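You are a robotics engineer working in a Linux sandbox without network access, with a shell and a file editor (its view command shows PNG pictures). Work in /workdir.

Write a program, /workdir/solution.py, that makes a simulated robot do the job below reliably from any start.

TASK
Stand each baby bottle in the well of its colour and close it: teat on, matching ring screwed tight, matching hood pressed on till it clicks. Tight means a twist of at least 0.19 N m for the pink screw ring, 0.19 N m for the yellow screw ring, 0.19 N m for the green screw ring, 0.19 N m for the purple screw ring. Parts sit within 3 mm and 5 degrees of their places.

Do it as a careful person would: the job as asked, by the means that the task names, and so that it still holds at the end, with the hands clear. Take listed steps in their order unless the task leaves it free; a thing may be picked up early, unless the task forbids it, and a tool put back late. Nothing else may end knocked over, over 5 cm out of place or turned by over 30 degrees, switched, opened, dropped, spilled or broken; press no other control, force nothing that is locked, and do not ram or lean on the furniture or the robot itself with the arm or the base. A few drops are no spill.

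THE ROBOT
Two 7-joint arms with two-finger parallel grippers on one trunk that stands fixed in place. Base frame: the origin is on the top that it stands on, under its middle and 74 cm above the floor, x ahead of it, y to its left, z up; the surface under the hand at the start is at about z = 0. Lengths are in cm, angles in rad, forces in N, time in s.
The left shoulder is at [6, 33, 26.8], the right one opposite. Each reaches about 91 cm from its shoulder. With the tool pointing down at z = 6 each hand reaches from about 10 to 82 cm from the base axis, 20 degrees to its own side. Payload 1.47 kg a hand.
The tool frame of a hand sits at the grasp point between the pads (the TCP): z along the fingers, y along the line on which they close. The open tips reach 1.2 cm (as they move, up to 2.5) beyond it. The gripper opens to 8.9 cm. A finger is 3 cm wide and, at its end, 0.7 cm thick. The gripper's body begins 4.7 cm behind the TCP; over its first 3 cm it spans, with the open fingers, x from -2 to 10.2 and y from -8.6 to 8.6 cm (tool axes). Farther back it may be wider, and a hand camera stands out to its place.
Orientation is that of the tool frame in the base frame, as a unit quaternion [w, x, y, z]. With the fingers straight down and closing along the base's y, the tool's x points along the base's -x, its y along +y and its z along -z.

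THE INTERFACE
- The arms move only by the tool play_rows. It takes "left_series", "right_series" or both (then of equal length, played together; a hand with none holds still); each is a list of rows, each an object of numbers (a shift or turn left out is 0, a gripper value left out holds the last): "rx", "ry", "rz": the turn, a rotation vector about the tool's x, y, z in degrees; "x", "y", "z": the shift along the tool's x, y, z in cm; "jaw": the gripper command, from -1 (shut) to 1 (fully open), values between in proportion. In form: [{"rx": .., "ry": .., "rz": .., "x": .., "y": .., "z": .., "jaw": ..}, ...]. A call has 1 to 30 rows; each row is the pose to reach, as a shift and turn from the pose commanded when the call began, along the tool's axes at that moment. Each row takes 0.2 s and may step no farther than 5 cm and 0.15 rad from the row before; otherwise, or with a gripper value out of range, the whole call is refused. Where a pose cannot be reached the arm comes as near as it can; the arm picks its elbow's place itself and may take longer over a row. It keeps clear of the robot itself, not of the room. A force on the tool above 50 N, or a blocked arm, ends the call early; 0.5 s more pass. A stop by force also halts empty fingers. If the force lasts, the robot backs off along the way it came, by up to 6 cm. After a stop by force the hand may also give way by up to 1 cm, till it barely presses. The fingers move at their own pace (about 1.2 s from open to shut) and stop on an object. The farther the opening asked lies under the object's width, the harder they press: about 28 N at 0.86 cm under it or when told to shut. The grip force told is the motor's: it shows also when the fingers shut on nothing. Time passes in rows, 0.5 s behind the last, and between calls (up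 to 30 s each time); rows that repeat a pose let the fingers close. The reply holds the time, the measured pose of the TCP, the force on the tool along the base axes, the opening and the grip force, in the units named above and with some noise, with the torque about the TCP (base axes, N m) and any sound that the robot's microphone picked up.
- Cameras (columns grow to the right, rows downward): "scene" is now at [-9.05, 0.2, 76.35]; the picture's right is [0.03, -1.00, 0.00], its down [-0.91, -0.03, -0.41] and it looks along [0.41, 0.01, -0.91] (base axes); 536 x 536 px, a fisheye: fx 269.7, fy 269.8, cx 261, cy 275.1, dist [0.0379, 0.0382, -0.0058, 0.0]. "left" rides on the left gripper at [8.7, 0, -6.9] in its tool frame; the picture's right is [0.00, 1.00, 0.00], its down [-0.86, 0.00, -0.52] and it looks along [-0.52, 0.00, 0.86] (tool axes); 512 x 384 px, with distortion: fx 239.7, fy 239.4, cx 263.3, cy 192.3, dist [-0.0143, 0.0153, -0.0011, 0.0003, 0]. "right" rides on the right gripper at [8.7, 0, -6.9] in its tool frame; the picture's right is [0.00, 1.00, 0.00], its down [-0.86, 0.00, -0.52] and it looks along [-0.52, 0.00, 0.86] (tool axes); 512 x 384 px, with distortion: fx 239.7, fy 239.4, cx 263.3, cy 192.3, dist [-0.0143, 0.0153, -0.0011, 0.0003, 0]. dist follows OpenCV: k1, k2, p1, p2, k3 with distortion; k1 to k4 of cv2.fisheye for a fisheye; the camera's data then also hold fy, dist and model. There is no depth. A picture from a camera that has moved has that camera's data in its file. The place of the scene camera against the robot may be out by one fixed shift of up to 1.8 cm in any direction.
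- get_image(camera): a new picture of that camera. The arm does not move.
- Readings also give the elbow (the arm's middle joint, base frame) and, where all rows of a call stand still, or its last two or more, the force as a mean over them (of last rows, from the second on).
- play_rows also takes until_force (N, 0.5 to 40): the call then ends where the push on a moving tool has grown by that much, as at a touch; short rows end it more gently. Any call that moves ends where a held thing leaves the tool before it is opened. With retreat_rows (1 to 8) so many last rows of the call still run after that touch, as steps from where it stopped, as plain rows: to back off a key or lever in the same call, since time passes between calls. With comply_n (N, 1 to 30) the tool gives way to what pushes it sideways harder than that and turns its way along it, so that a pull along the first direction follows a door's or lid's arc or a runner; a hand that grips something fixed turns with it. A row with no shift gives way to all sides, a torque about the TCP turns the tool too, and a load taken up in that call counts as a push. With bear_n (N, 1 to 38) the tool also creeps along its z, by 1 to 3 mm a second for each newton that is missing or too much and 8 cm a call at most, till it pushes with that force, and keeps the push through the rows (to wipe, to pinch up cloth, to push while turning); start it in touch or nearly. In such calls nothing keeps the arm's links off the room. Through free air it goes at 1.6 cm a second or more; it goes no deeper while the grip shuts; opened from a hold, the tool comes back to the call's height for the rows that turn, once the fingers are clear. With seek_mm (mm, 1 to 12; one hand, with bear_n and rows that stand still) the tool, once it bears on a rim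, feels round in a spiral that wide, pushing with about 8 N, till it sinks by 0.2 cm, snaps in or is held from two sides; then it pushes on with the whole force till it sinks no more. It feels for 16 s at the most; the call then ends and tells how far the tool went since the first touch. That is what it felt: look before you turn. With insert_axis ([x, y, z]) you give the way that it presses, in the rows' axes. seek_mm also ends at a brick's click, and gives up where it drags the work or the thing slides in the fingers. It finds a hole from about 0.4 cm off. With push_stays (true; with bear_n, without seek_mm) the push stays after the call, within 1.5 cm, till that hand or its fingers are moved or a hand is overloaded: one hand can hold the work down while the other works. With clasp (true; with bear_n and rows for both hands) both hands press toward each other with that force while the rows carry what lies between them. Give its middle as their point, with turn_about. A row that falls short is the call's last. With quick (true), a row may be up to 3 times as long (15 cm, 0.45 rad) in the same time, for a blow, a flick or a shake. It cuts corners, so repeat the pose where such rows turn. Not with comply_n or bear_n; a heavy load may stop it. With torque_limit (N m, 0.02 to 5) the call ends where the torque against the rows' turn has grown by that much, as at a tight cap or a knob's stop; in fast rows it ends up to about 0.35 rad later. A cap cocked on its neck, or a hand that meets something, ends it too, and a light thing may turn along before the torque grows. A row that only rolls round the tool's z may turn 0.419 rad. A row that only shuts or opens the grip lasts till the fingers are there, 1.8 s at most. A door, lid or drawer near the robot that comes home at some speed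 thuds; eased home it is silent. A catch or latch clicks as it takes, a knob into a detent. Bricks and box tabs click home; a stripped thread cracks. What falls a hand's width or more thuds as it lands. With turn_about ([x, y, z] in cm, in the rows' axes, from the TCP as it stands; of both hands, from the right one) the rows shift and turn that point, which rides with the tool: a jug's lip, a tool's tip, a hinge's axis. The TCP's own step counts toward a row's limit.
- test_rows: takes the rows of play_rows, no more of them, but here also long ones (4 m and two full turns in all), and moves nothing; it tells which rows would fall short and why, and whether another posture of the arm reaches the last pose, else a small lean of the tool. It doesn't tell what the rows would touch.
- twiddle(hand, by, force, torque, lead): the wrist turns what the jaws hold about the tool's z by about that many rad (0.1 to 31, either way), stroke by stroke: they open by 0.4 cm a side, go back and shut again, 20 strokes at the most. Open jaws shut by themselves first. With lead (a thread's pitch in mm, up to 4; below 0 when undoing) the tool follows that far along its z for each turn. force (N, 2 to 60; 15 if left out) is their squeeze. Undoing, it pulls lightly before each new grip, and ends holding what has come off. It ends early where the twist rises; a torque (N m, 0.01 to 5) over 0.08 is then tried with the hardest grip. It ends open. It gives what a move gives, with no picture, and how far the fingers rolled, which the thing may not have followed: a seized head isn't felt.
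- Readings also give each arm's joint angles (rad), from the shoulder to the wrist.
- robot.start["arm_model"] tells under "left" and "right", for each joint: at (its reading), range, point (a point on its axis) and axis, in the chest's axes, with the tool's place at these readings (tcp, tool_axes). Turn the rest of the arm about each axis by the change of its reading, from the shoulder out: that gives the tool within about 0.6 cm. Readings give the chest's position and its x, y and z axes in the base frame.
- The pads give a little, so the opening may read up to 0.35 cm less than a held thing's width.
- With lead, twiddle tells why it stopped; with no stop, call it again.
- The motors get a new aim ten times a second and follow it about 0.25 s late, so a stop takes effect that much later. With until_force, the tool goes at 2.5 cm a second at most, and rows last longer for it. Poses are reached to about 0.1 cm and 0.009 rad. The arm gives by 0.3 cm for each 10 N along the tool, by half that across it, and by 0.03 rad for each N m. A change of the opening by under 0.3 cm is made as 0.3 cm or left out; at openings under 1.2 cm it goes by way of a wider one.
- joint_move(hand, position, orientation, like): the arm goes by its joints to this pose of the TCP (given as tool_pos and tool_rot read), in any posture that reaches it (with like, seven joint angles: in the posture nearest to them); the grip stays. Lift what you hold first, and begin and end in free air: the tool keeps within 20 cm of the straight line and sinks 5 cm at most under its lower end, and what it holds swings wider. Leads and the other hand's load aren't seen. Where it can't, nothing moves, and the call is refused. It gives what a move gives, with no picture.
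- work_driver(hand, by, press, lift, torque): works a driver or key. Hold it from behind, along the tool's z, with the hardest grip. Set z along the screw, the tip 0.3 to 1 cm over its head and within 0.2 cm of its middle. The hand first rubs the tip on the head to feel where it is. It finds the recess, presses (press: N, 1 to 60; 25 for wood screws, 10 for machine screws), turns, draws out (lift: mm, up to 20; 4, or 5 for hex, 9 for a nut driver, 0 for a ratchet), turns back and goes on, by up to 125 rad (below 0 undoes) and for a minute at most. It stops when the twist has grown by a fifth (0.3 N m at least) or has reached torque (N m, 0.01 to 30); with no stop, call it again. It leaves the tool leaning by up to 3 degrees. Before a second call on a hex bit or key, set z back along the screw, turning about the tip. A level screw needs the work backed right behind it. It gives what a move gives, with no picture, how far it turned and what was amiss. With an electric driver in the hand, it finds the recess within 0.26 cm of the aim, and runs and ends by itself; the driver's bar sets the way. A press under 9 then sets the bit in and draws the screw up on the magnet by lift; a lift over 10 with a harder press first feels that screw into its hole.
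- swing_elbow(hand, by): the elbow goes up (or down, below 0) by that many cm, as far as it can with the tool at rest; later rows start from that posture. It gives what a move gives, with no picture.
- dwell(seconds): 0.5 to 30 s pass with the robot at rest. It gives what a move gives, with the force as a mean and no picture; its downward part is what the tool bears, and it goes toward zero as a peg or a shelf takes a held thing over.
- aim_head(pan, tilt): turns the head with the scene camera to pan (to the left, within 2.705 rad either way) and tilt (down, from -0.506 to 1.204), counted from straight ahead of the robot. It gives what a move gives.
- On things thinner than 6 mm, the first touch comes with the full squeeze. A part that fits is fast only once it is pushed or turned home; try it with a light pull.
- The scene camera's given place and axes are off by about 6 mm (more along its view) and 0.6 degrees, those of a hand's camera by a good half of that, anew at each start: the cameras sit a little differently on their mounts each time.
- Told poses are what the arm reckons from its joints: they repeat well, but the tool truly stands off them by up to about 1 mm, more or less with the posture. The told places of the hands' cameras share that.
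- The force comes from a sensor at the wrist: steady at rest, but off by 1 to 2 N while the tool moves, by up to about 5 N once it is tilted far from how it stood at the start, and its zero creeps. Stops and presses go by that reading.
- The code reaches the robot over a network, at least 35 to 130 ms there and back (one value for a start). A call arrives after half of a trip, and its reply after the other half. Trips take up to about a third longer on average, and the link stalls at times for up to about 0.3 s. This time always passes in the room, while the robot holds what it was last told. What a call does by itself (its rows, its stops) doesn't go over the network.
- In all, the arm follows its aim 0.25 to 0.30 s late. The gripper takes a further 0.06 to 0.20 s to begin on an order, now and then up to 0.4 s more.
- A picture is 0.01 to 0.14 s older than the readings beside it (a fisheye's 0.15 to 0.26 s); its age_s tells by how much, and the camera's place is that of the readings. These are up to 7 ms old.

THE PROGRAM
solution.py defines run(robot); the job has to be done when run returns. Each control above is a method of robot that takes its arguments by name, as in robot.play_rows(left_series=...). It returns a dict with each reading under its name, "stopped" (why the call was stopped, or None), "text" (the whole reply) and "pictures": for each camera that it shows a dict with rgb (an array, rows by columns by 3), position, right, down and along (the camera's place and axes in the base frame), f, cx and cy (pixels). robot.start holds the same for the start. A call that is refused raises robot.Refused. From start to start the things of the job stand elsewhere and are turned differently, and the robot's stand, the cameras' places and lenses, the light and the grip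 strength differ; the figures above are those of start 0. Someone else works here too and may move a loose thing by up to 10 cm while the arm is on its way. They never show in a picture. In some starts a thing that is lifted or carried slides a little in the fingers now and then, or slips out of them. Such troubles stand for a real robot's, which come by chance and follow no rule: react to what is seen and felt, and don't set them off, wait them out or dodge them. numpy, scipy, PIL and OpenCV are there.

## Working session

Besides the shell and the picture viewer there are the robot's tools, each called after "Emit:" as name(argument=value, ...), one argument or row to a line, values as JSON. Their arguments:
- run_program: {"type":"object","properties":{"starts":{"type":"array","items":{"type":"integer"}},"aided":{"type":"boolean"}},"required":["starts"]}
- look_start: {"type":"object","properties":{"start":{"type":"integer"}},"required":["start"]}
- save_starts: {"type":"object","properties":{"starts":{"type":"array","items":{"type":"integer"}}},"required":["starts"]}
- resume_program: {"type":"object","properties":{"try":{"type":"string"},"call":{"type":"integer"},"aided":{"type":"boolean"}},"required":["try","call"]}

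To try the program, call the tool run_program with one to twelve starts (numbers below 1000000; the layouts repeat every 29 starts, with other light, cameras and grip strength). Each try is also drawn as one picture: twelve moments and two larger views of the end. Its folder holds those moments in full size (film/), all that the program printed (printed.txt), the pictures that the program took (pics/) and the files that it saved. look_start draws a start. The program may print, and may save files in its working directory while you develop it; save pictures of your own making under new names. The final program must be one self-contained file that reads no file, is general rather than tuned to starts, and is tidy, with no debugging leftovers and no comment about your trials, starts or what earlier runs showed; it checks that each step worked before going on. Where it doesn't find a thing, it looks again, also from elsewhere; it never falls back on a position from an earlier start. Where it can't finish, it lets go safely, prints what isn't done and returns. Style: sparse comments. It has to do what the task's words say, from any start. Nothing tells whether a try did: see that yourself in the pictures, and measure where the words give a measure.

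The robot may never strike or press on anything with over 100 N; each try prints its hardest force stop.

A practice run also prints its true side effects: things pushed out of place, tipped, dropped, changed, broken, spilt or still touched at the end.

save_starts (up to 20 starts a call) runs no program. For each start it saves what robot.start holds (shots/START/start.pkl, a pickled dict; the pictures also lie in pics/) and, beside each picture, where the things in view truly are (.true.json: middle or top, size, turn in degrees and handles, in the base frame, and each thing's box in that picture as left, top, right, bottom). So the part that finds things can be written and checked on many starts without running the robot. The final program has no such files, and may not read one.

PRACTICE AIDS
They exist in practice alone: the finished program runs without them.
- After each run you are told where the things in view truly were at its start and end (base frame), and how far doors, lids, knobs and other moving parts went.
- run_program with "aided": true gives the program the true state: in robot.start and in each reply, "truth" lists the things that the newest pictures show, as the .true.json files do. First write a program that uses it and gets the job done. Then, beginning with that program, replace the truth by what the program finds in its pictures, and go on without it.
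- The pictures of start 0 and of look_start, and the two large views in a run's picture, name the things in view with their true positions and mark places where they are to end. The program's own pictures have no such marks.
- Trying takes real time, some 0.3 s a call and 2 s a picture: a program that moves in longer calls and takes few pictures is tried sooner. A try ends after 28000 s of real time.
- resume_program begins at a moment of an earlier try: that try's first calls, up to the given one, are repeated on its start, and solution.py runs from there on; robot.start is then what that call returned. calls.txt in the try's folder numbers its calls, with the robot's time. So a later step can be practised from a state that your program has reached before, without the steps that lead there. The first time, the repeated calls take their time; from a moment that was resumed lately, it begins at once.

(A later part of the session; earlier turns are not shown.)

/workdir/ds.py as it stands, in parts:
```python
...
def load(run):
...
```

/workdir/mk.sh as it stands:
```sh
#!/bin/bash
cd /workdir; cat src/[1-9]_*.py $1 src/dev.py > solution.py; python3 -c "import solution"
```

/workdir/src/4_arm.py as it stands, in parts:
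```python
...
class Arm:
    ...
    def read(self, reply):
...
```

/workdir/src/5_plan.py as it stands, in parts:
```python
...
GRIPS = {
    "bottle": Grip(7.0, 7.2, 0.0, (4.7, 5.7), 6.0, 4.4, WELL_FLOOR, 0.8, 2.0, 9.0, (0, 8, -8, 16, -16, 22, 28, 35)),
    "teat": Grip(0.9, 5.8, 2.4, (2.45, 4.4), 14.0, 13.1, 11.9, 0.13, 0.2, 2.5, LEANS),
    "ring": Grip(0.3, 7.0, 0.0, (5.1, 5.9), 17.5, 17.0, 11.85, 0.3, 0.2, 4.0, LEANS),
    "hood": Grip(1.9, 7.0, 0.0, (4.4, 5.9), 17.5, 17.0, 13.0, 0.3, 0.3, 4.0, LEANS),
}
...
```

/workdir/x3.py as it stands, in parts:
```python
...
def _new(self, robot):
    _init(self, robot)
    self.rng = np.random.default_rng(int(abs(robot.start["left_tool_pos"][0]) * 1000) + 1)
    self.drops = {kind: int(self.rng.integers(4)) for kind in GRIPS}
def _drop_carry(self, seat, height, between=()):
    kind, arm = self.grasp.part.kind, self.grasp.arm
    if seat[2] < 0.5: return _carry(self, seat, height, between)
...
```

Emit:
run_program(
  starts=[30,33,36,41,42,43,48,52,55,57],
)

```text
start 30: the program ran to its end; ended at 1217 s after 695 calls; force stops 0; side effects: none; picture: runs/037_start30/film.png
truly, at the start (base frame, cm): pink baby bottle middle [11.1, -10.6, 5.8], turned 98.0 degrees; yellow baby bottle middle [42.2, 45.2, 5.8], turned 25.0 degrees; bottle teat middle [33.7, 23.3, 2.2], turned -136.0 degrees; green baby bottle middle [17.0, 1.1, 5.8], turned -21.0 degrees; bottle teat middle [33.5, -41.6, 2.2], turned 81.0 degrees; purple baby bottle middle [32.6, 34.2, 5.8], turned -133.0 degrees; bottle teat middle [9.7, 15.7, 2.2], turned 38.0 degrees; pink screw ring middle [9.7, -19.6, 0.9], turned 75.0 degrees; pink bottle hood middle [41.1, 10.0, 2.3], turned -151.0 degrees; yellow screw ring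 middle [36.7, -12.8, 0.9], turned 175.0 degrees; yellow bottle hood middle [28.6, 56.8, 2.3], turned -163.0 degrees; green screw ring middle [42.5, 24.1, 0.9], turned -41.0 degrees; green bottle hood middle [46.9, -21.3, 2.3], turned -86.0 degrees; purple screw ring middle [25.4, 44.7, 0.9], turned -178.0 degrees; purple bottle hood middle [35.2, 0.2, 2.3], turned -167.0 degrees; leaflet middle [59.3, 9.3, 13.3], turned -94.0 degrees
truly, at the end (base frame, cm): pink baby bottle middle [25.1, 23.1, 6.6], turned -45.0 degrees; yellow baby bottle middle [25.1, 14.3, 6.6], turned -167.0 degrees; green baby bottle middle [25.1, 5.5, 6.6], turned -149.0 degrees; bottle teat middle [25.1, -3.2, 14.1], turned 27.0 degrees; purple baby bottle middle [25.1, -3.2, 6.6], turned 51.0 degrees; bottle teat middle [25.1, 5.6, 14.1], turned -66.0 degrees; pink screw ring middle [25.1, 23.1, 12.1], turned 51.0 degrees; pink bottle hood middle [25.1, 23.1, 14.8], turned -165.0 degrees; yellow screw ring middle [25.2, 14.3, 12.1], turned -103.0 degrees; yellow bottle hood middle [25.2, 14.3, 14.8], turned 32.0 degrees; green screw ring middle [25.1, 5.5, 12.1], turned 3.0 degrees; green bottle hood middle [25.1, 5.5, 14.8], turned -35.0 degrees; purple screw ring middle [25.1, -3.2, 12.1], turned 148.0 degrees; purple bottle hood middle [25.1, -3.2, 14.8], turned -175.0 degrees; leaflet middle [59.3, 9.3, 13.3], turned -94.0 degrees
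Setback: the pink hood did not get there: stopped in row 10 (left hand): the held thing left the tool; the commanded pose is now the measured one
Setback: the yellow hood did not get there: stopped in row 7 (left hand): the held thing left the tool; the commanded pose is now the measured one
pink: done
yellow: done
green: done
purple: done

start 33: the program ran to its end; ended at 878 s after 527 calls; force stops 0; side effects: none; picture: runs/037_start33/film.png
truly, at the start (base frame, cm): pink baby bottle middle [42.9, 5.1, 5.8], turned -95.0 degrees; bottle teat middle [42.8, 60.2, 2.2], turned -124.0 degrees; yellow baby bottle middle [17.8, 19.7, 5.8], turned 134.0 degrees; bottle teat middle [45.6, 24.1, 2.2], turned -173.0 degrees; green baby bottle middle [35.3, -16.0, 5.8], turned -113.0 degrees; bottle teat middle [18.2, -2.6, 2.2], turned 132.0 degrees; purple baby bottle middle [36.7, 41.4, 5.8], turned -57.0 degrees; bottle teat middle [37.3, 19.6, 2.2], turned 177.0 degrees; pink screw ring middle [44.8, -12.9, 0.9], turned 113.0 degrees; yellow screw ring middle [12.4, -13.4, 0.9], turned -151.0 degrees; yellow bottle hood middle [44.7, 51.4, 2.3], turned 26.0 degrees; green screw ring middle [33.4, 55.3, 0.9], turned 7.0 degrees; green bottle hood middle [36.9, -30.5, 2.3], turned 21.0 degrees; purple bottle hood middle [34.8, 1.2, 2.3], turned 177.0 degrees; leaflet middle [61.8, 23.9, 13.3], turned -84.0 degrees
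truly, at the end (base frame, cm): pink baby bottle middle [24.9, 33.3, 6.6], turned -96.0 degrees; yellow baby bottle middle [25.1, 24.4, 6.6], turned 11.0 degrees; green baby bottle middle [25.0, 15.6, 6.6], turned 123.0 degrees; purple baby bottle middle [25.1, 6.8, 6.6], turned 96.0 degrees; bottle teat middle [25.0, 15.5, 14.1], turned 34.0 degrees; pink screw ring middle [24.9, 33.3, 12.1], turned -149.0 degrees; pink bottle hood middle [24.9, 33.3, 14.8], turned 104.0 degrees; yellow screw ring middle [25.1, 24.4, 12.1], turned -55.0 degrees; yellow bottle hood middle [25.1, 24.4, 14.8], turned -26.0 degrees; green screw ring middle [25.0, 15.6, 12.1], turned -16.0 degrees; green bottle hood middle [25.0, 15.6, 14.8], turned 76.0 degrees; purple screw ring middle [25.1, 6.8, 12.1], turned 65.0 degrees; purple bottle hood middle [25.1, 6.8, 14.8], turned -165.0 degrees
pink: done
yellow: done
green: done
purple: done

start 36: the program ran to its end; ended at 929 s after 522 calls; force stops 0; side effects: none; picture: runs/037_start36/film.png
truly, at the start (base frame, cm): pink baby bottle middle [36.9, 26.0, 5.8], turned -99.0 degrees; bottle teat middle [47.7, 61.5, 2.2], turned -114.0 degrees; bottle teat middle [34.7, -18.9, 2.2], turned 70.0 degrees; green baby bottle middle [23.6, -16.8, 5.8], turned 109.0 degrees; bottle teat middle [37.1, -9.3, 2.2], turned 137.0 degrees; purple baby bottle middle [33.0, 6.4, 5.8], turned -148.0 degrees; bottle teat middle [11.3, 22.9, 2.2], turned 116.0 degrees; pink screw ring middle [44.2, -22.2, 0.9], turned 169.0 degrees; pink bottle hood middle [31.8, 47.0, 2.3], turned 64.0 degrees; yellow screw ring middle [21.3, -6.7, 0.9], turned 142.0 degrees; yellow bottle hood middle [46.0, 50.1, 2.3], turned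 150.0 degrees; green screw ring middle [38.0, 34.0, 0.9], turned 102.0 degrees; green bottle hood middle [11.7, -23.3, 2.3], turned -128.0 degrees; purple bottle hood middle [43.6, 4.3, 2.3], turned -107.0 degrees; leaflet middle [61.0, 20.5, 13.3], turned -92.0 degrees
truly, at the end (base frame, cm): pink baby bottle middle [25.1, 33.3, 6.6], turned 136.0 degrees; yellow baby bottle middle [25.1, 24.3, 6.6], turned 22.0 degrees; green baby bottle middle [25.1, 15.4, 6.6], turned 11.0 degrees; bottle teat middle [25.2, 15.5, 14.1], turned 11.0 degrees; purple baby bottle middle [25.1, 6.7, 6.6], turned 68.0 degrees; pink screw ring middle [25.1, 33.3, 12.1], turned -86.0 degrees; pink bottle hood middle [25.1, 33.3, 14.8], turned 35.0 degrees; yellow screw ring middle [25.1, 24.3, 12.2], turned -129.0 degrees; yellow bottle hood middle [25.1, 24.3, 14.8], turned 99.0 degrees; green screw ring middle [25.1, 15.4, 12.1], turned 105.0 degrees; green bottle hood middle [25.1, 15.4, 14.8], turned -131.0 degrees; purple screw ring middle [25.1, 6.7, 12.1], turned 64.0 degrees; purple bottle hood middle [25.1, 6.7, 14.8], turned -97.0 degrees
pink: done
yellow: done
green: done
purple: done

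start 41: the program ran to its end; ended at 860 s after 512 calls; force stops 0; side effects: none; picture: runs/037_start41/film.png
truly, at the start (base frame, cm): pink baby bottle middle [43.9, -10.2, 5.8], turned -138.0 degrees; bottle teat middle [24.8, 43.4, 2.2], turned 91.0 degrees; yellow baby bottle middle [48.0, 28.8, 5.8], turned 179.0 degrees; bottle teat middle [51.8, -34.7, 2.2], turned -155.0 degrees; green baby bottle middle [33.3, -33.7, 5.8], turned -154.0 degrees; bottle teat middle [19.5, -38.6, 2.2], turned 114.0 degrees; purple baby bottle middle [42.5, 3.9, 5.8], turned 76.0 degrees; bottle teat middle [13.7, 14.6, 2.2], turned -169.0 degrees; pink screw ring middle [28.3, -24.9, 0.9], turned -101.0 degrees; pink bottle hood middle [37.9, 15.7, 2.3], turned 169.0 degrees; yellow screw ring middle [33.8, -1.5, 0.9], turned -177.0 degrees; yellow bottle hood middle [34.6, 27.9, 2.3], turned 103.0 degrees; green screw ring middle [34.5, 6.7, 0.9], turned 96.0 degrees; green bottle hood middle [43.1, -46.5, 2.3], turned -10.0 degrees; purple screw ring middle [16.4, 23.5, 0.9], turned -69.0 degrees; purple bottle hood middle [41.8, -22.8, 2.3], turned 163.0 degrees
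truly, at the end (base frame, cm): pink baby bottle middle [25.1, 13.2, 6.6], turned 82.0 degrees; yellow baby bottle middle [25.1, 4.3, 6.6], turned 12.0 degrees; bottle teat middle [25.1, -4.4, 14.1], turned 129.0 degrees; green baby bottle middle [25.1, -4.5, 6.6], turned 132.0 degrees; purple baby bottle middle [24.9, -13.3, 6.6], turned -46.0 degrees; pink screw ring middle [25.1, 13.2, 12.1], turned -39.0 degrees; pink bottle hood middle [25.1, 13.2, 14.8], turned 176.0 degrees; yellow screw ring middle [25.1, 4.3, 12.1], turned -114.0 degrees; yellow bottle hood middle [25.1, 4.3, 14.8], turned 55.0 degrees; green screw ring middle [25.1, -4.5, 12.1], turned 123.0 degrees; green bottle hood middle [25.1, -4.5, 14.8], turned 67.0 degrees; purple screw ring middle [24.9, -13.3, 12.2], turned -56.0 degrees; purple bottle hood middle [24.9, -13.3, 14.8], turned -157.0 degrees
pink: done
yellow: done
green: done
purple: done

start 42: the program ran to its end; ended at 986 s after 527 calls; force stops 0; side effects: none; picture: runs/037_start42/film.png
truly, at the start (base frame, cm): pink baby bottle middle [37.5, 12.2, 5.8], turned 27.0 degrees; bottle teat middle [39.8, 41.1, 2.2], turned -10.0 degrees; yellow baby bottle middle [42.3, 29.8, 5.8], turned -158.0 degrees; bottle teat middle [39.2, -12.4, 2.2], turned -139.0 degrees; green baby bottle middle [30.1, -16.8, 5.8], turned 56.0 degrees; bottle teat middle [32.2, -7.8, 2.2], turned -100.0 degrees; purple baby bottle middle [32.0, 26.2, 5.8], turned -108.0 degrees; bottle teat middle [31.1, 33.3, 2.2], turned 92.0 degrees; pink screw ring middle [42.6, -42.0, 0.9], turned -141.0 degrees; pink bottle hood middle [6.7, 21.6, 2.3], turned -138.0 degrees; yellow screw ring middle [23.2, -27.0, 0.9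], turned -170.0 degrees; yellow bottle hood middle [51.4, 44.6, 2.3], turned 48.0 degrees; green screw ring middle [41.5, -1.2, 0.9], turned 89.0 degrees; green bottle hood middle [44.2, -24.1, 2.3], turned -21.0 degrees; purple screw ring middle [20.2, 44.1, 0.9], turned -51.0 degrees; purple bottle hood middle [17.8, -14.7, 2.3], turned 74.0 degrees
truly, at the end (base frame, cm): pink baby bottle middle [24.9, 23.3, 6.6], turned -74.0 degrees; yellow baby bottle middle [25.1, 14.4, 6.6], turned 38.0 degrees; green baby bottle middle [25.2, 5.4, 6.6], turned -76.0 degrees; purple baby bottle middle [25.1, -3.2, 6.6], turned 39.0 degrees; pink screw ring middle [24.9, 23.3, 12.1], turned 2.0 degrees; pink bottle hood middle [24.9, 23.3, 14.8], turned -86.0 degrees; yellow screw ring middle [25.1, 14.4, 12.1], turned -94.0 degrees; yellow bottle hood middle [25.1, 14.4, 14.8], turned -15.0 degrees; green screw ring middle [25.2, 5.4, 12.1], turned 152.0 degrees; green bottle hood middle [25.2, 5.4, 14.8], turned 34.0 degrees; purple screw ring middle [25.1, -3.2, 12.1], turned -94.0 degrees; purple bottle hood middle [25.1, -3.2, 14.8], turned 93.0 degrees
pink: done
yellow: done
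green: done
purple: done

start 43: the program ran to its end; ended at 931 s after 538 calls; force stops 1, the hardest at 50 N; side effects: none; picture: runs/037_start43/film.png
truly, at the start (base frame, cm): pink baby bottle middle [46.2, -12.8, 5.8], turned -83.0 degrees; bottle teat middle [39.5, 40.9, 2.2], turned -178.0 degrees; yellow baby bottle middle [19.6, 35.7, 5.8], turned -140.0 degrees; bottle teat middle [8.1, -9.9, 2.2], turned 71.0 degrees; green baby bottle middle [17.6, -6.2, 5.8], turned -145.0 degrees; bottle teat middle [6.0, -18.1, 2.2], turned -2.0 degrees; purple baby bottle middle [35.2, -9.0, 5.8], turned -80.0 degrees; bottle teat middle [34.3, -31.1, 2.2], turned 122.0 degrees; pink screw ring middle [44.2, -34.2, 0.9], turned 164.0 degrees; pink bottle hood middle [35.1, 13.2, 2.3], turned -51.0 degrees; yellow screw ring middle [34.4, -42.9, 0.9], turned 94.0 degrees; yellow bottle hood middle [38.2, 29.4, 2.3], turned 71.0 degrees; green screw ring middle [32.7, 3.4, 0.9], turned -90.0 degrees; green bottle hood middle [24.2, -39.0, 2.3], turned 99.0 degrees; purple screw ring middle [30.1, 41.0, 0.9], turned 85.0 degrees; purple bottle hood middle [35.2, -20.9, 2.3], turned 169.0 degrees
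truly, at the end (base frame, cm): pink baby bottle middle [24.9, 13.3, 6.6], turned 150.0 degrees; yellow baby bottle middle [24.8, 4.5, 6.6], turned 11.0 degrees; green baby bottle middle [25.1, -4.4, 6.6], turned 92.0 degrees; bottle teat middle [25.2, -4.3, 14.1], turned -146.0 degrees; purple baby bottle middle [25.1, -13.2, 6.6], turned 137.0 degrees; pink screw ring middle [24.9, 13.3, 12.2], turned -78.0 degrees; pink bottle hood middle [24.9, 13.3, 14.8], turned -61.0 degrees; yellow screw ring middle [24.8, 4.5, 12.1], turned -140.0 degrees; yellow bottle hood middle [24.8, 4.5, 14.8], turned 26.0 degrees; green screw ring middle [25.1, -4.4, 12.1], turned -34.0 degrees; green bottle hood middle [25.1, -4.4, 14.8], turned 174.0 degrees; purple screw ring middle [25.1, -13.2, 12.1], turned 42.0 degrees; purple bottle hood middle [25.1, -13.2, 14.8], turned -165.0 degrees
pink: done
yellow: done
green: done
purple: done

start 48: the program ran to its end; ended at 869 s after 507 calls; force stops 0; side effects: none; picture: runs/037_start48/film.png
truly, at the start (base frame, cm): pink baby bottle middle [43.3, -44.3, 5.8], turned -114.0 degrees; bottle teat middle [44.9, 17.7, 2.2], turned -123.0 degrees; yellow baby bottle middle [42.1, 8.6, 5.8], turned 48.0 degrees; bottle teat middle [42.7, -3.2, 2.2], turned 33.0 degrees; green baby bottle middle [26.9, -40.8, 5.8], turned -51.0 degrees; bottle teat middle [46.0, -55.7, 2.2], turned -169.0 degrees; purple baby bottle middle [6.5, 23.2, 5.8], turned 2.0 degrees; bottle teat middle [42.1, -11.3, 2.2], turned 113.0 degrees; pink screw ring middle [31.2, -59.5, 0.9], turned 144.0 degrees; pink bottle hood middle [10.2, 3.4, 2.3], turned -42.0 degrees; yellow screw ring middle [8.5, -22.5, 0.9],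 turned 28.0 degrees; yellow bottle hood middle [22.2, 16.4, 2.3], turned 53.0 degrees; green screw ring middle [43.5, -30.7, 0.9], turned 113.0 degrees; green bottle hood middle [34.2, -29.4, 2.3], turned 178.0 degrees; purple screw ring middle [31.2, 24.8, 0.9], turned -167.0 degrees; purple bottle hood middle [33.8, -9.0, 2.3], turned -1.0 degrees
truly, at the end (base frame, cm): pink baby bottle middle [25.0, 3.3, 6.6], turned -169.0 degrees; bottle teat middle [25.0, 3.3, 14.1], turned 62.0 degrees; yellow baby bottle middle [25.1, -5.5, 6.6], turned -79.0 degrees; bottle teat middle [25.1, -5.4, 14.1], turned -115.0 degrees; green baby bottle middle [25.1, -14.3, 6.6], turned -108.0 degrees; purple baby bottle middle [25.1, -23.1, 6.6], turned -51.0 degrees; bottle teat middle [25.1, -14.2, 14.1], turned -8.0 degrees; pink screw ring middle [25.0, 3.3, 12.1], turned -67.0 degrees; pink bottle hood middle [25.0, 3.3, 14.8], turned -65.0 degrees; yellow screw ring middle [25.1, -5.5, 12.1], turned 60.0 degrees; yellow bottle hood middle [25.1, -5.5, 14.8], turned 9.0 degrees; green screw ring middle [25.1, -14.3, 12.1], turned -159.0 degrees; green bottle hood middle [25.1, -14.3, 14.8], turned -138.0 degrees; purple screw ring middle [25.1, -23.1, 12.1], turned -159.0 degrees; purple bottle hood middle [25.1, -23.1, 14.8], turned -26.0 degrees; leaflet middle [62.5, -6.4, 13.3], turned -92.0 degrees
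pink: done
yellow: done
green: done
purple: done

start 52: the program ran to its end; ended at 972 s after 522 calls; force stops 0; side effects: none; picture: runs/037_start52/film.png
truly, at the start (base frame, cm): pink baby bottle middle [43.5, -30.4, 5.8], turned 139.0 degrees; yellow baby bottle middle [34.5, 15.3, 5.8], turned -161.0 degrees; bottle teat middle [45.9, -3.2, 2.2], turned 92.0 degrees; green baby bottle middle [34.2, -22.4, 5.8], turned -7.0 degrees; bottle teat middle [46.6, -17.0, 2.2], turned -137.0 degrees; purple baby bottle middle [44.4, 24.7, 5.8], turned -103.0 degrees; bottle teat middle [43.1, 4.1, 2.2], turned 64.0 degrees; pink screw ring middle [42.1, -45.4, 0.9], turned -173.0 degrees; pink bottle hood middle [34.2, -3.7, 2.3], turned 171.0 degrees; yellow screw ring middle [12.4, -23.7, 0.9], turned 89.0 degrees; yellow bottle hood middle [29.6, 24.8, 2.3], turned -67.0 degrees; green screw ring middle [22.5, 38.4, 0.9], turned 157.0 degrees; green bottle hood middle [34.6, -30.8, 2.3], turned 177.0 degrees; purple screw ring middle [43.7, 40.7, 0.9], turned 36.0 degrees; purple bottle hood middle [33.4, -11.6, 2.3], turned -90.0 degrees; leaflet middle [63.0, -0.2, 13.3], turned -84.0 degrees
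truly, at the end (base frame, cm): pink baby bottle middle [25.1, 13.3, 6.6], turned 74.0 degrees; yellow baby bottle middle [25.0, 4.5, 6.6], turned 99.0 degrees; bottle teat middle [25.2, -4.4, 14.1], turned -80.0 degrees; green baby bottle middle [25.1, -4.4, 6.6], turned -119.0 degrees; purple baby bottle middle [25.1, -13.3, 6.6], turned 74.0 degrees; pink screw ring middle [25.1, 13.3, 12.1], turned -26.0 degrees; pink bottle hood middle [25.1, 13.3, 14.8], turned -167.0 degrees; yellow screw ring middle [25.0, 4.5, 12.1], turned 158.0 degrees; yellow bottle hood middle [25.0, 4.5, 14.8], turned -105.0 degrees; green screw ring middle [25.1, -4.4, 12.1], turned 102.0 degrees; green bottle hood middle [25.1, -4.4, 14.8], turned -135.0 degrees; purple screw ring middle [25.1, -13.3, 12.1], turned 5.0 degrees; purple bottle hood middle [25.1, -13.3, 14.8], turned -80.0 degrees
pink: done
yellow: done
green: done
purple: done

start 55: the program ran to its end; ended at 1022 s after 565 calls; force stops 0; side effects: none; picture: runs/037_start55/film.png
truly, at the start (base frame, cm): pink baby bottle middle [40.4, -28.4, 5.8], turned 78.0 degrees; bottle teat middle [22.1, 34.8, 2.2], turned 178.0 degrees; yellow baby bottle middle [45.5, 32.4, 5.8], turned -47.0 degrees; bottle teat middle [3.1, -21.3, 2.2], turned 154.0 degrees; green baby bottle middle [31.2, -1.7, 5.8], turned -59.0 degrees; bottle teat middle [17.5, -41.7, 2.2], turned -148.0 degrees; purple baby bottle middle [31.4, 37.0, 5.8], turned -57.0 degrees; bottle teat middle [5.1, -12.8, 2.2], turned -115.0 degrees; pink screw ring middle [31.5, -23.6, 0.9], turned 143.0 degrees; pink bottle hood middle [28.5, 10.1, 2.3], turned 153.0 degrees; yellow screw ring middle [29.5, -34.1, 0.9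], turned 50.0 degrees; yellow bottle hood middle [35.2, 23.0, 2.3], turned 155.0 degrees; green screw ring middle [10.5, 11.1, 0.9], turned 48.0 degrees; green bottle hood middle [39.4, -44.1, 2.3], turned -142.0 degrees; purple screw ring middle [25.6, 26.5, 0.9], turned 99.0 degrees; purple bottle hood middle [39.5, 6.9, 2.3], turned -5.0 degrees
truly, at the end (base frame, cm): pink baby bottle middle [20.2, 13.2, 6.6], turned -12.0 degrees; bottle teat middle [20.2, 13.3, 14.1], turned -14.0 degrees; yellow baby bottle middle [20.0, 4.5, 6.6], turned 113.0 degrees; bottle teat middle [20.0, -4.3, 14.1], turned 83.0 degrees; green baby bottle middle [20.1, -4.3, 6.6], turned 160.0 degrees; bottle teat middle [20.1, -13.1, 14.1], turned 172.0 degrees; purple baby bottle middle [20.1, -13.1, 6.6], turned -169.0 degrees; bottle teat middle [19.9, 4.5, 14.1], turned 61.0 degrees; pink screw ring middle [20.2, 13.2, 12.1], turned -145.0 degrees; pink bottle hood middle [20.2, 13.2, 14.8], turned 164.0 degrees; yellow screw ring middle [20.0, 4.5, 12.1], turned 179.0 degrees; yellow bottle hood middle [20.0, 4.5, 14.8], turned 158.0 degrees; green screw ring middle [20.1, -4.3, 12.1], turned 84.0 degrees; green bottle hood middle [20.1, -4.3, 14.8], turned -56.0 degrees; purple screw ring middle [20.1, -13.1, 12.1], turned 127.0 degrees; purple bottle hood middle [20.1, -13.1, 14.8], turned -17.0 degrees
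pink: done
yellow: done
green: done
purple: done

start 57: the program ran to its end; ended at 871 s after 507 calls; force stops 0; side effects: none; picture: runs/037_start57/film.png
truly, at the start (base frame, cm): pink baby bottle middle [41.5, -14.7, 5.8], turned 19.0 degrees; bottle teat middle [8.0, 12.6, 2.2], turned 174.0 degrees; yellow baby bottle middle [31.3, 11.3, 5.8], turned 20.0 degrees; bottle teat middle [39.7, 8.6, 2.2], turned 162.0 degrees; green baby bottle middle [41.4, -33.9, 5.8], turned 179.0 degrees; bottle teat middle [50.0, -46.5, 2.2], turned -95.0 degrees; purple baby bottle middle [41.7, -0.1, 5.8], turned -43.0 degrees; bottle teat middle [43.0, 16.0, 2.2], turned -93.0 degrees; pink screw ring middle [35.3, -64.4, 0.9], turned 173.0 degrees; pink bottle hood middle [32.6, 2.8, 2.3], turned -93.0 degrees; yellow bottle hood middle [38.5, 29.0, 2.3], turned -115.0 degrees; green screw ring middle [12.5, -18.2, 0.9], turned 47.0 degrees; green bottle hood middle [30.7, -45.0, 2.3], turned -64.0 degrees; purple screw ring middle [8.1, 22.7, 0.9], turned 66.0 degrees; purple bottle hood middle [31.5, -36.5, 2.3], turned 170.0 degrees; leaflet middle [60.3, -19.8, 13.3], turned -98.0 degrees
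truly, at the end (base frame, cm): pink baby bottle middle [25.1, 3.3, 6.6], turned -109.0 degrees; yellow baby bottle middle [25.1, -5.6, 6.6], turned -132.0 degrees; bottle teat middle [25.2, -14.2, 14.1], turned 6.0 degrees; green baby bottle middle [25.1, -14.3, 6.6], turned 101.0 degrees; purple baby bottle middle [25.1, -23.1, 6.6], turned 176.0 degrees; pink screw ring middle [25.1, 3.3, 12.1], turned -25.0 degrees; pink bottle hood middle [25.1, 3.3, 14.8], turned -84.0 degrees; yellow screw ring middle [25.1, -5.6, 12.1], turned 101.0 degrees; yellow bottle hood middle [25.1, -5.6, 14.8], turned -173.0 degrees; green screw ring middle [25.1, -14.3, 12.1], turned 80.0 degrees; green bottle hood middle [25.1, -14.3, 14.8], turned 5.0 degrees; purple screw ring middle [25.1, -23.1, 12.1], turned 125.0 degrees; purple bottle hood middle [25.1, -23.1, 14.8], turned -154.0 degrees; leaflet middle [60.3, -19.8, 13.3], turned -98.0 degrees
pink: done
yellow: done
green: done
purple: done
```

```bash
cd /workdir; cp solution.py final_037.py; cp -r src src_v6; grep -n -i "force\b.*above\|50 N\|overload" runs/037_start43/calls.txt | head; head -5 runs/037_start43/calls.txt | cut -c1-200; grep -n -i "stop" runs/037_start43/calls.txt | cut -c1-220 | grep -v "torque grew\|changed" | head
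```

```text
1 1.0 s play_rows
2 2.0 s play_rows
3 6.0 s joint_move
4 9.5 s joint_move
5 9.6 s get_image
```

View /workdir/runs/037_start30/film.png

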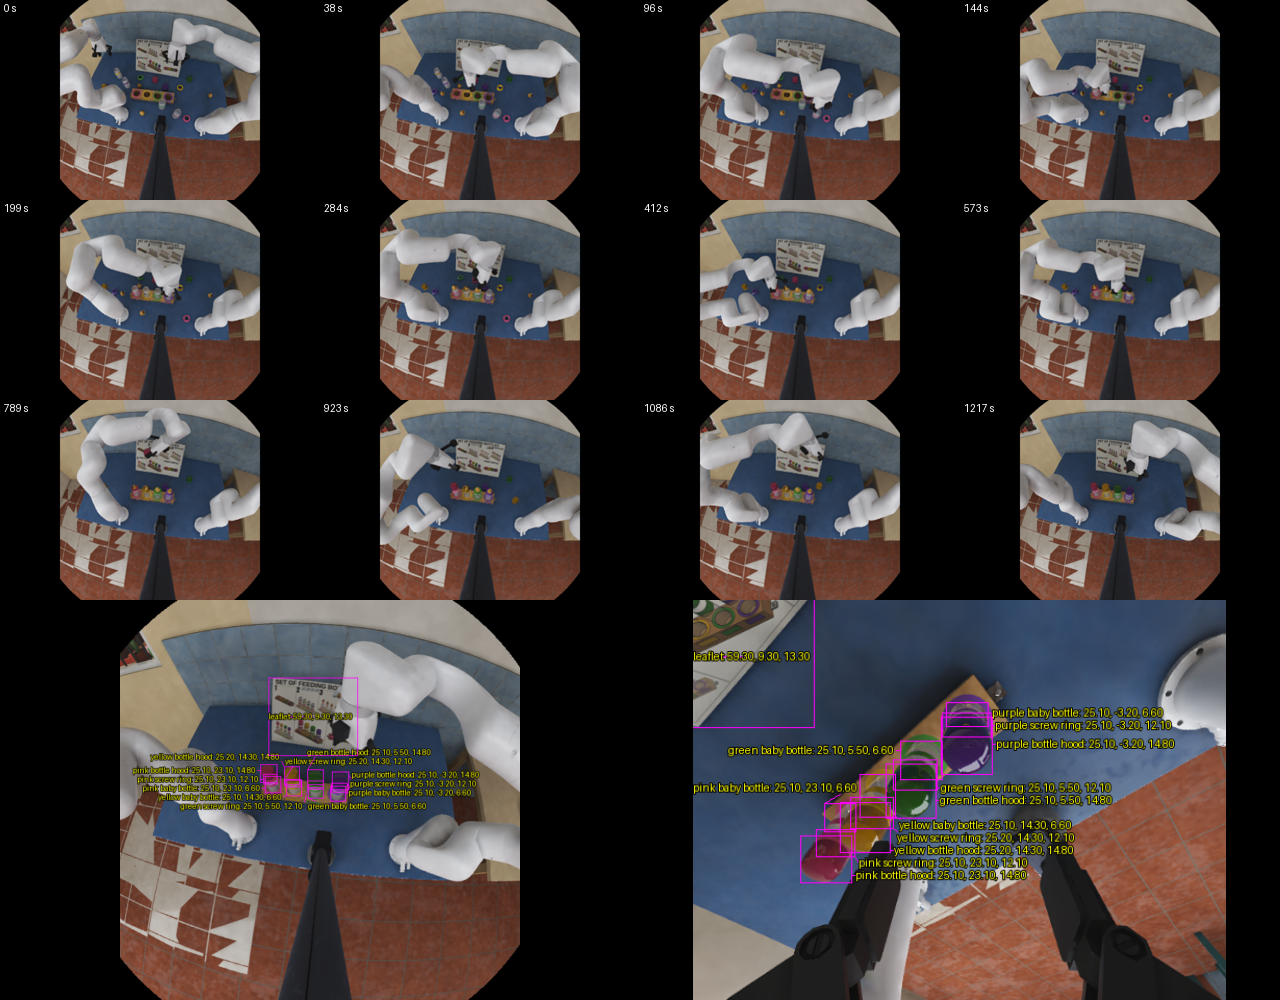

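Emit:
save_starts(
  starts=[43],
)

```text
shots/43: start.pkl, pics/000_scene.true.json, pics/000_right.true.json, pics/000_left.true.json
```

```bash
cd /workdir; python3 - <<'E'
import pickle
for s in (43,14): print(pickle.load(open(f'shots/{s}/start.pkl','rb'))['left_tool_pos'], pickle.load(open(f'shots/{s}/start.pkl','rb'))['pictures']['left']['f'])
E
```

```text
[38.4, 7.64, 30.74] 239.7
[38.42, 7.72, 34.84] 239.7
```

```bash
cd /workdir; cp x3.py x4.py; python3 - <<'E'
s=open('/workdir/x4.py').read()
s=s.replace('''for kind in GRIPS}
''','''for kind in GRIPS}
    if abs(robot.start["left_tool_pos"][2] - 30.74) < 0.015: self.drops = dict.fromkeys(GRIPS, 99)
''')
open('/workdir/x4.py','w').write(s)
E
./mk.sh x4.py
```

```text
(no output)
```

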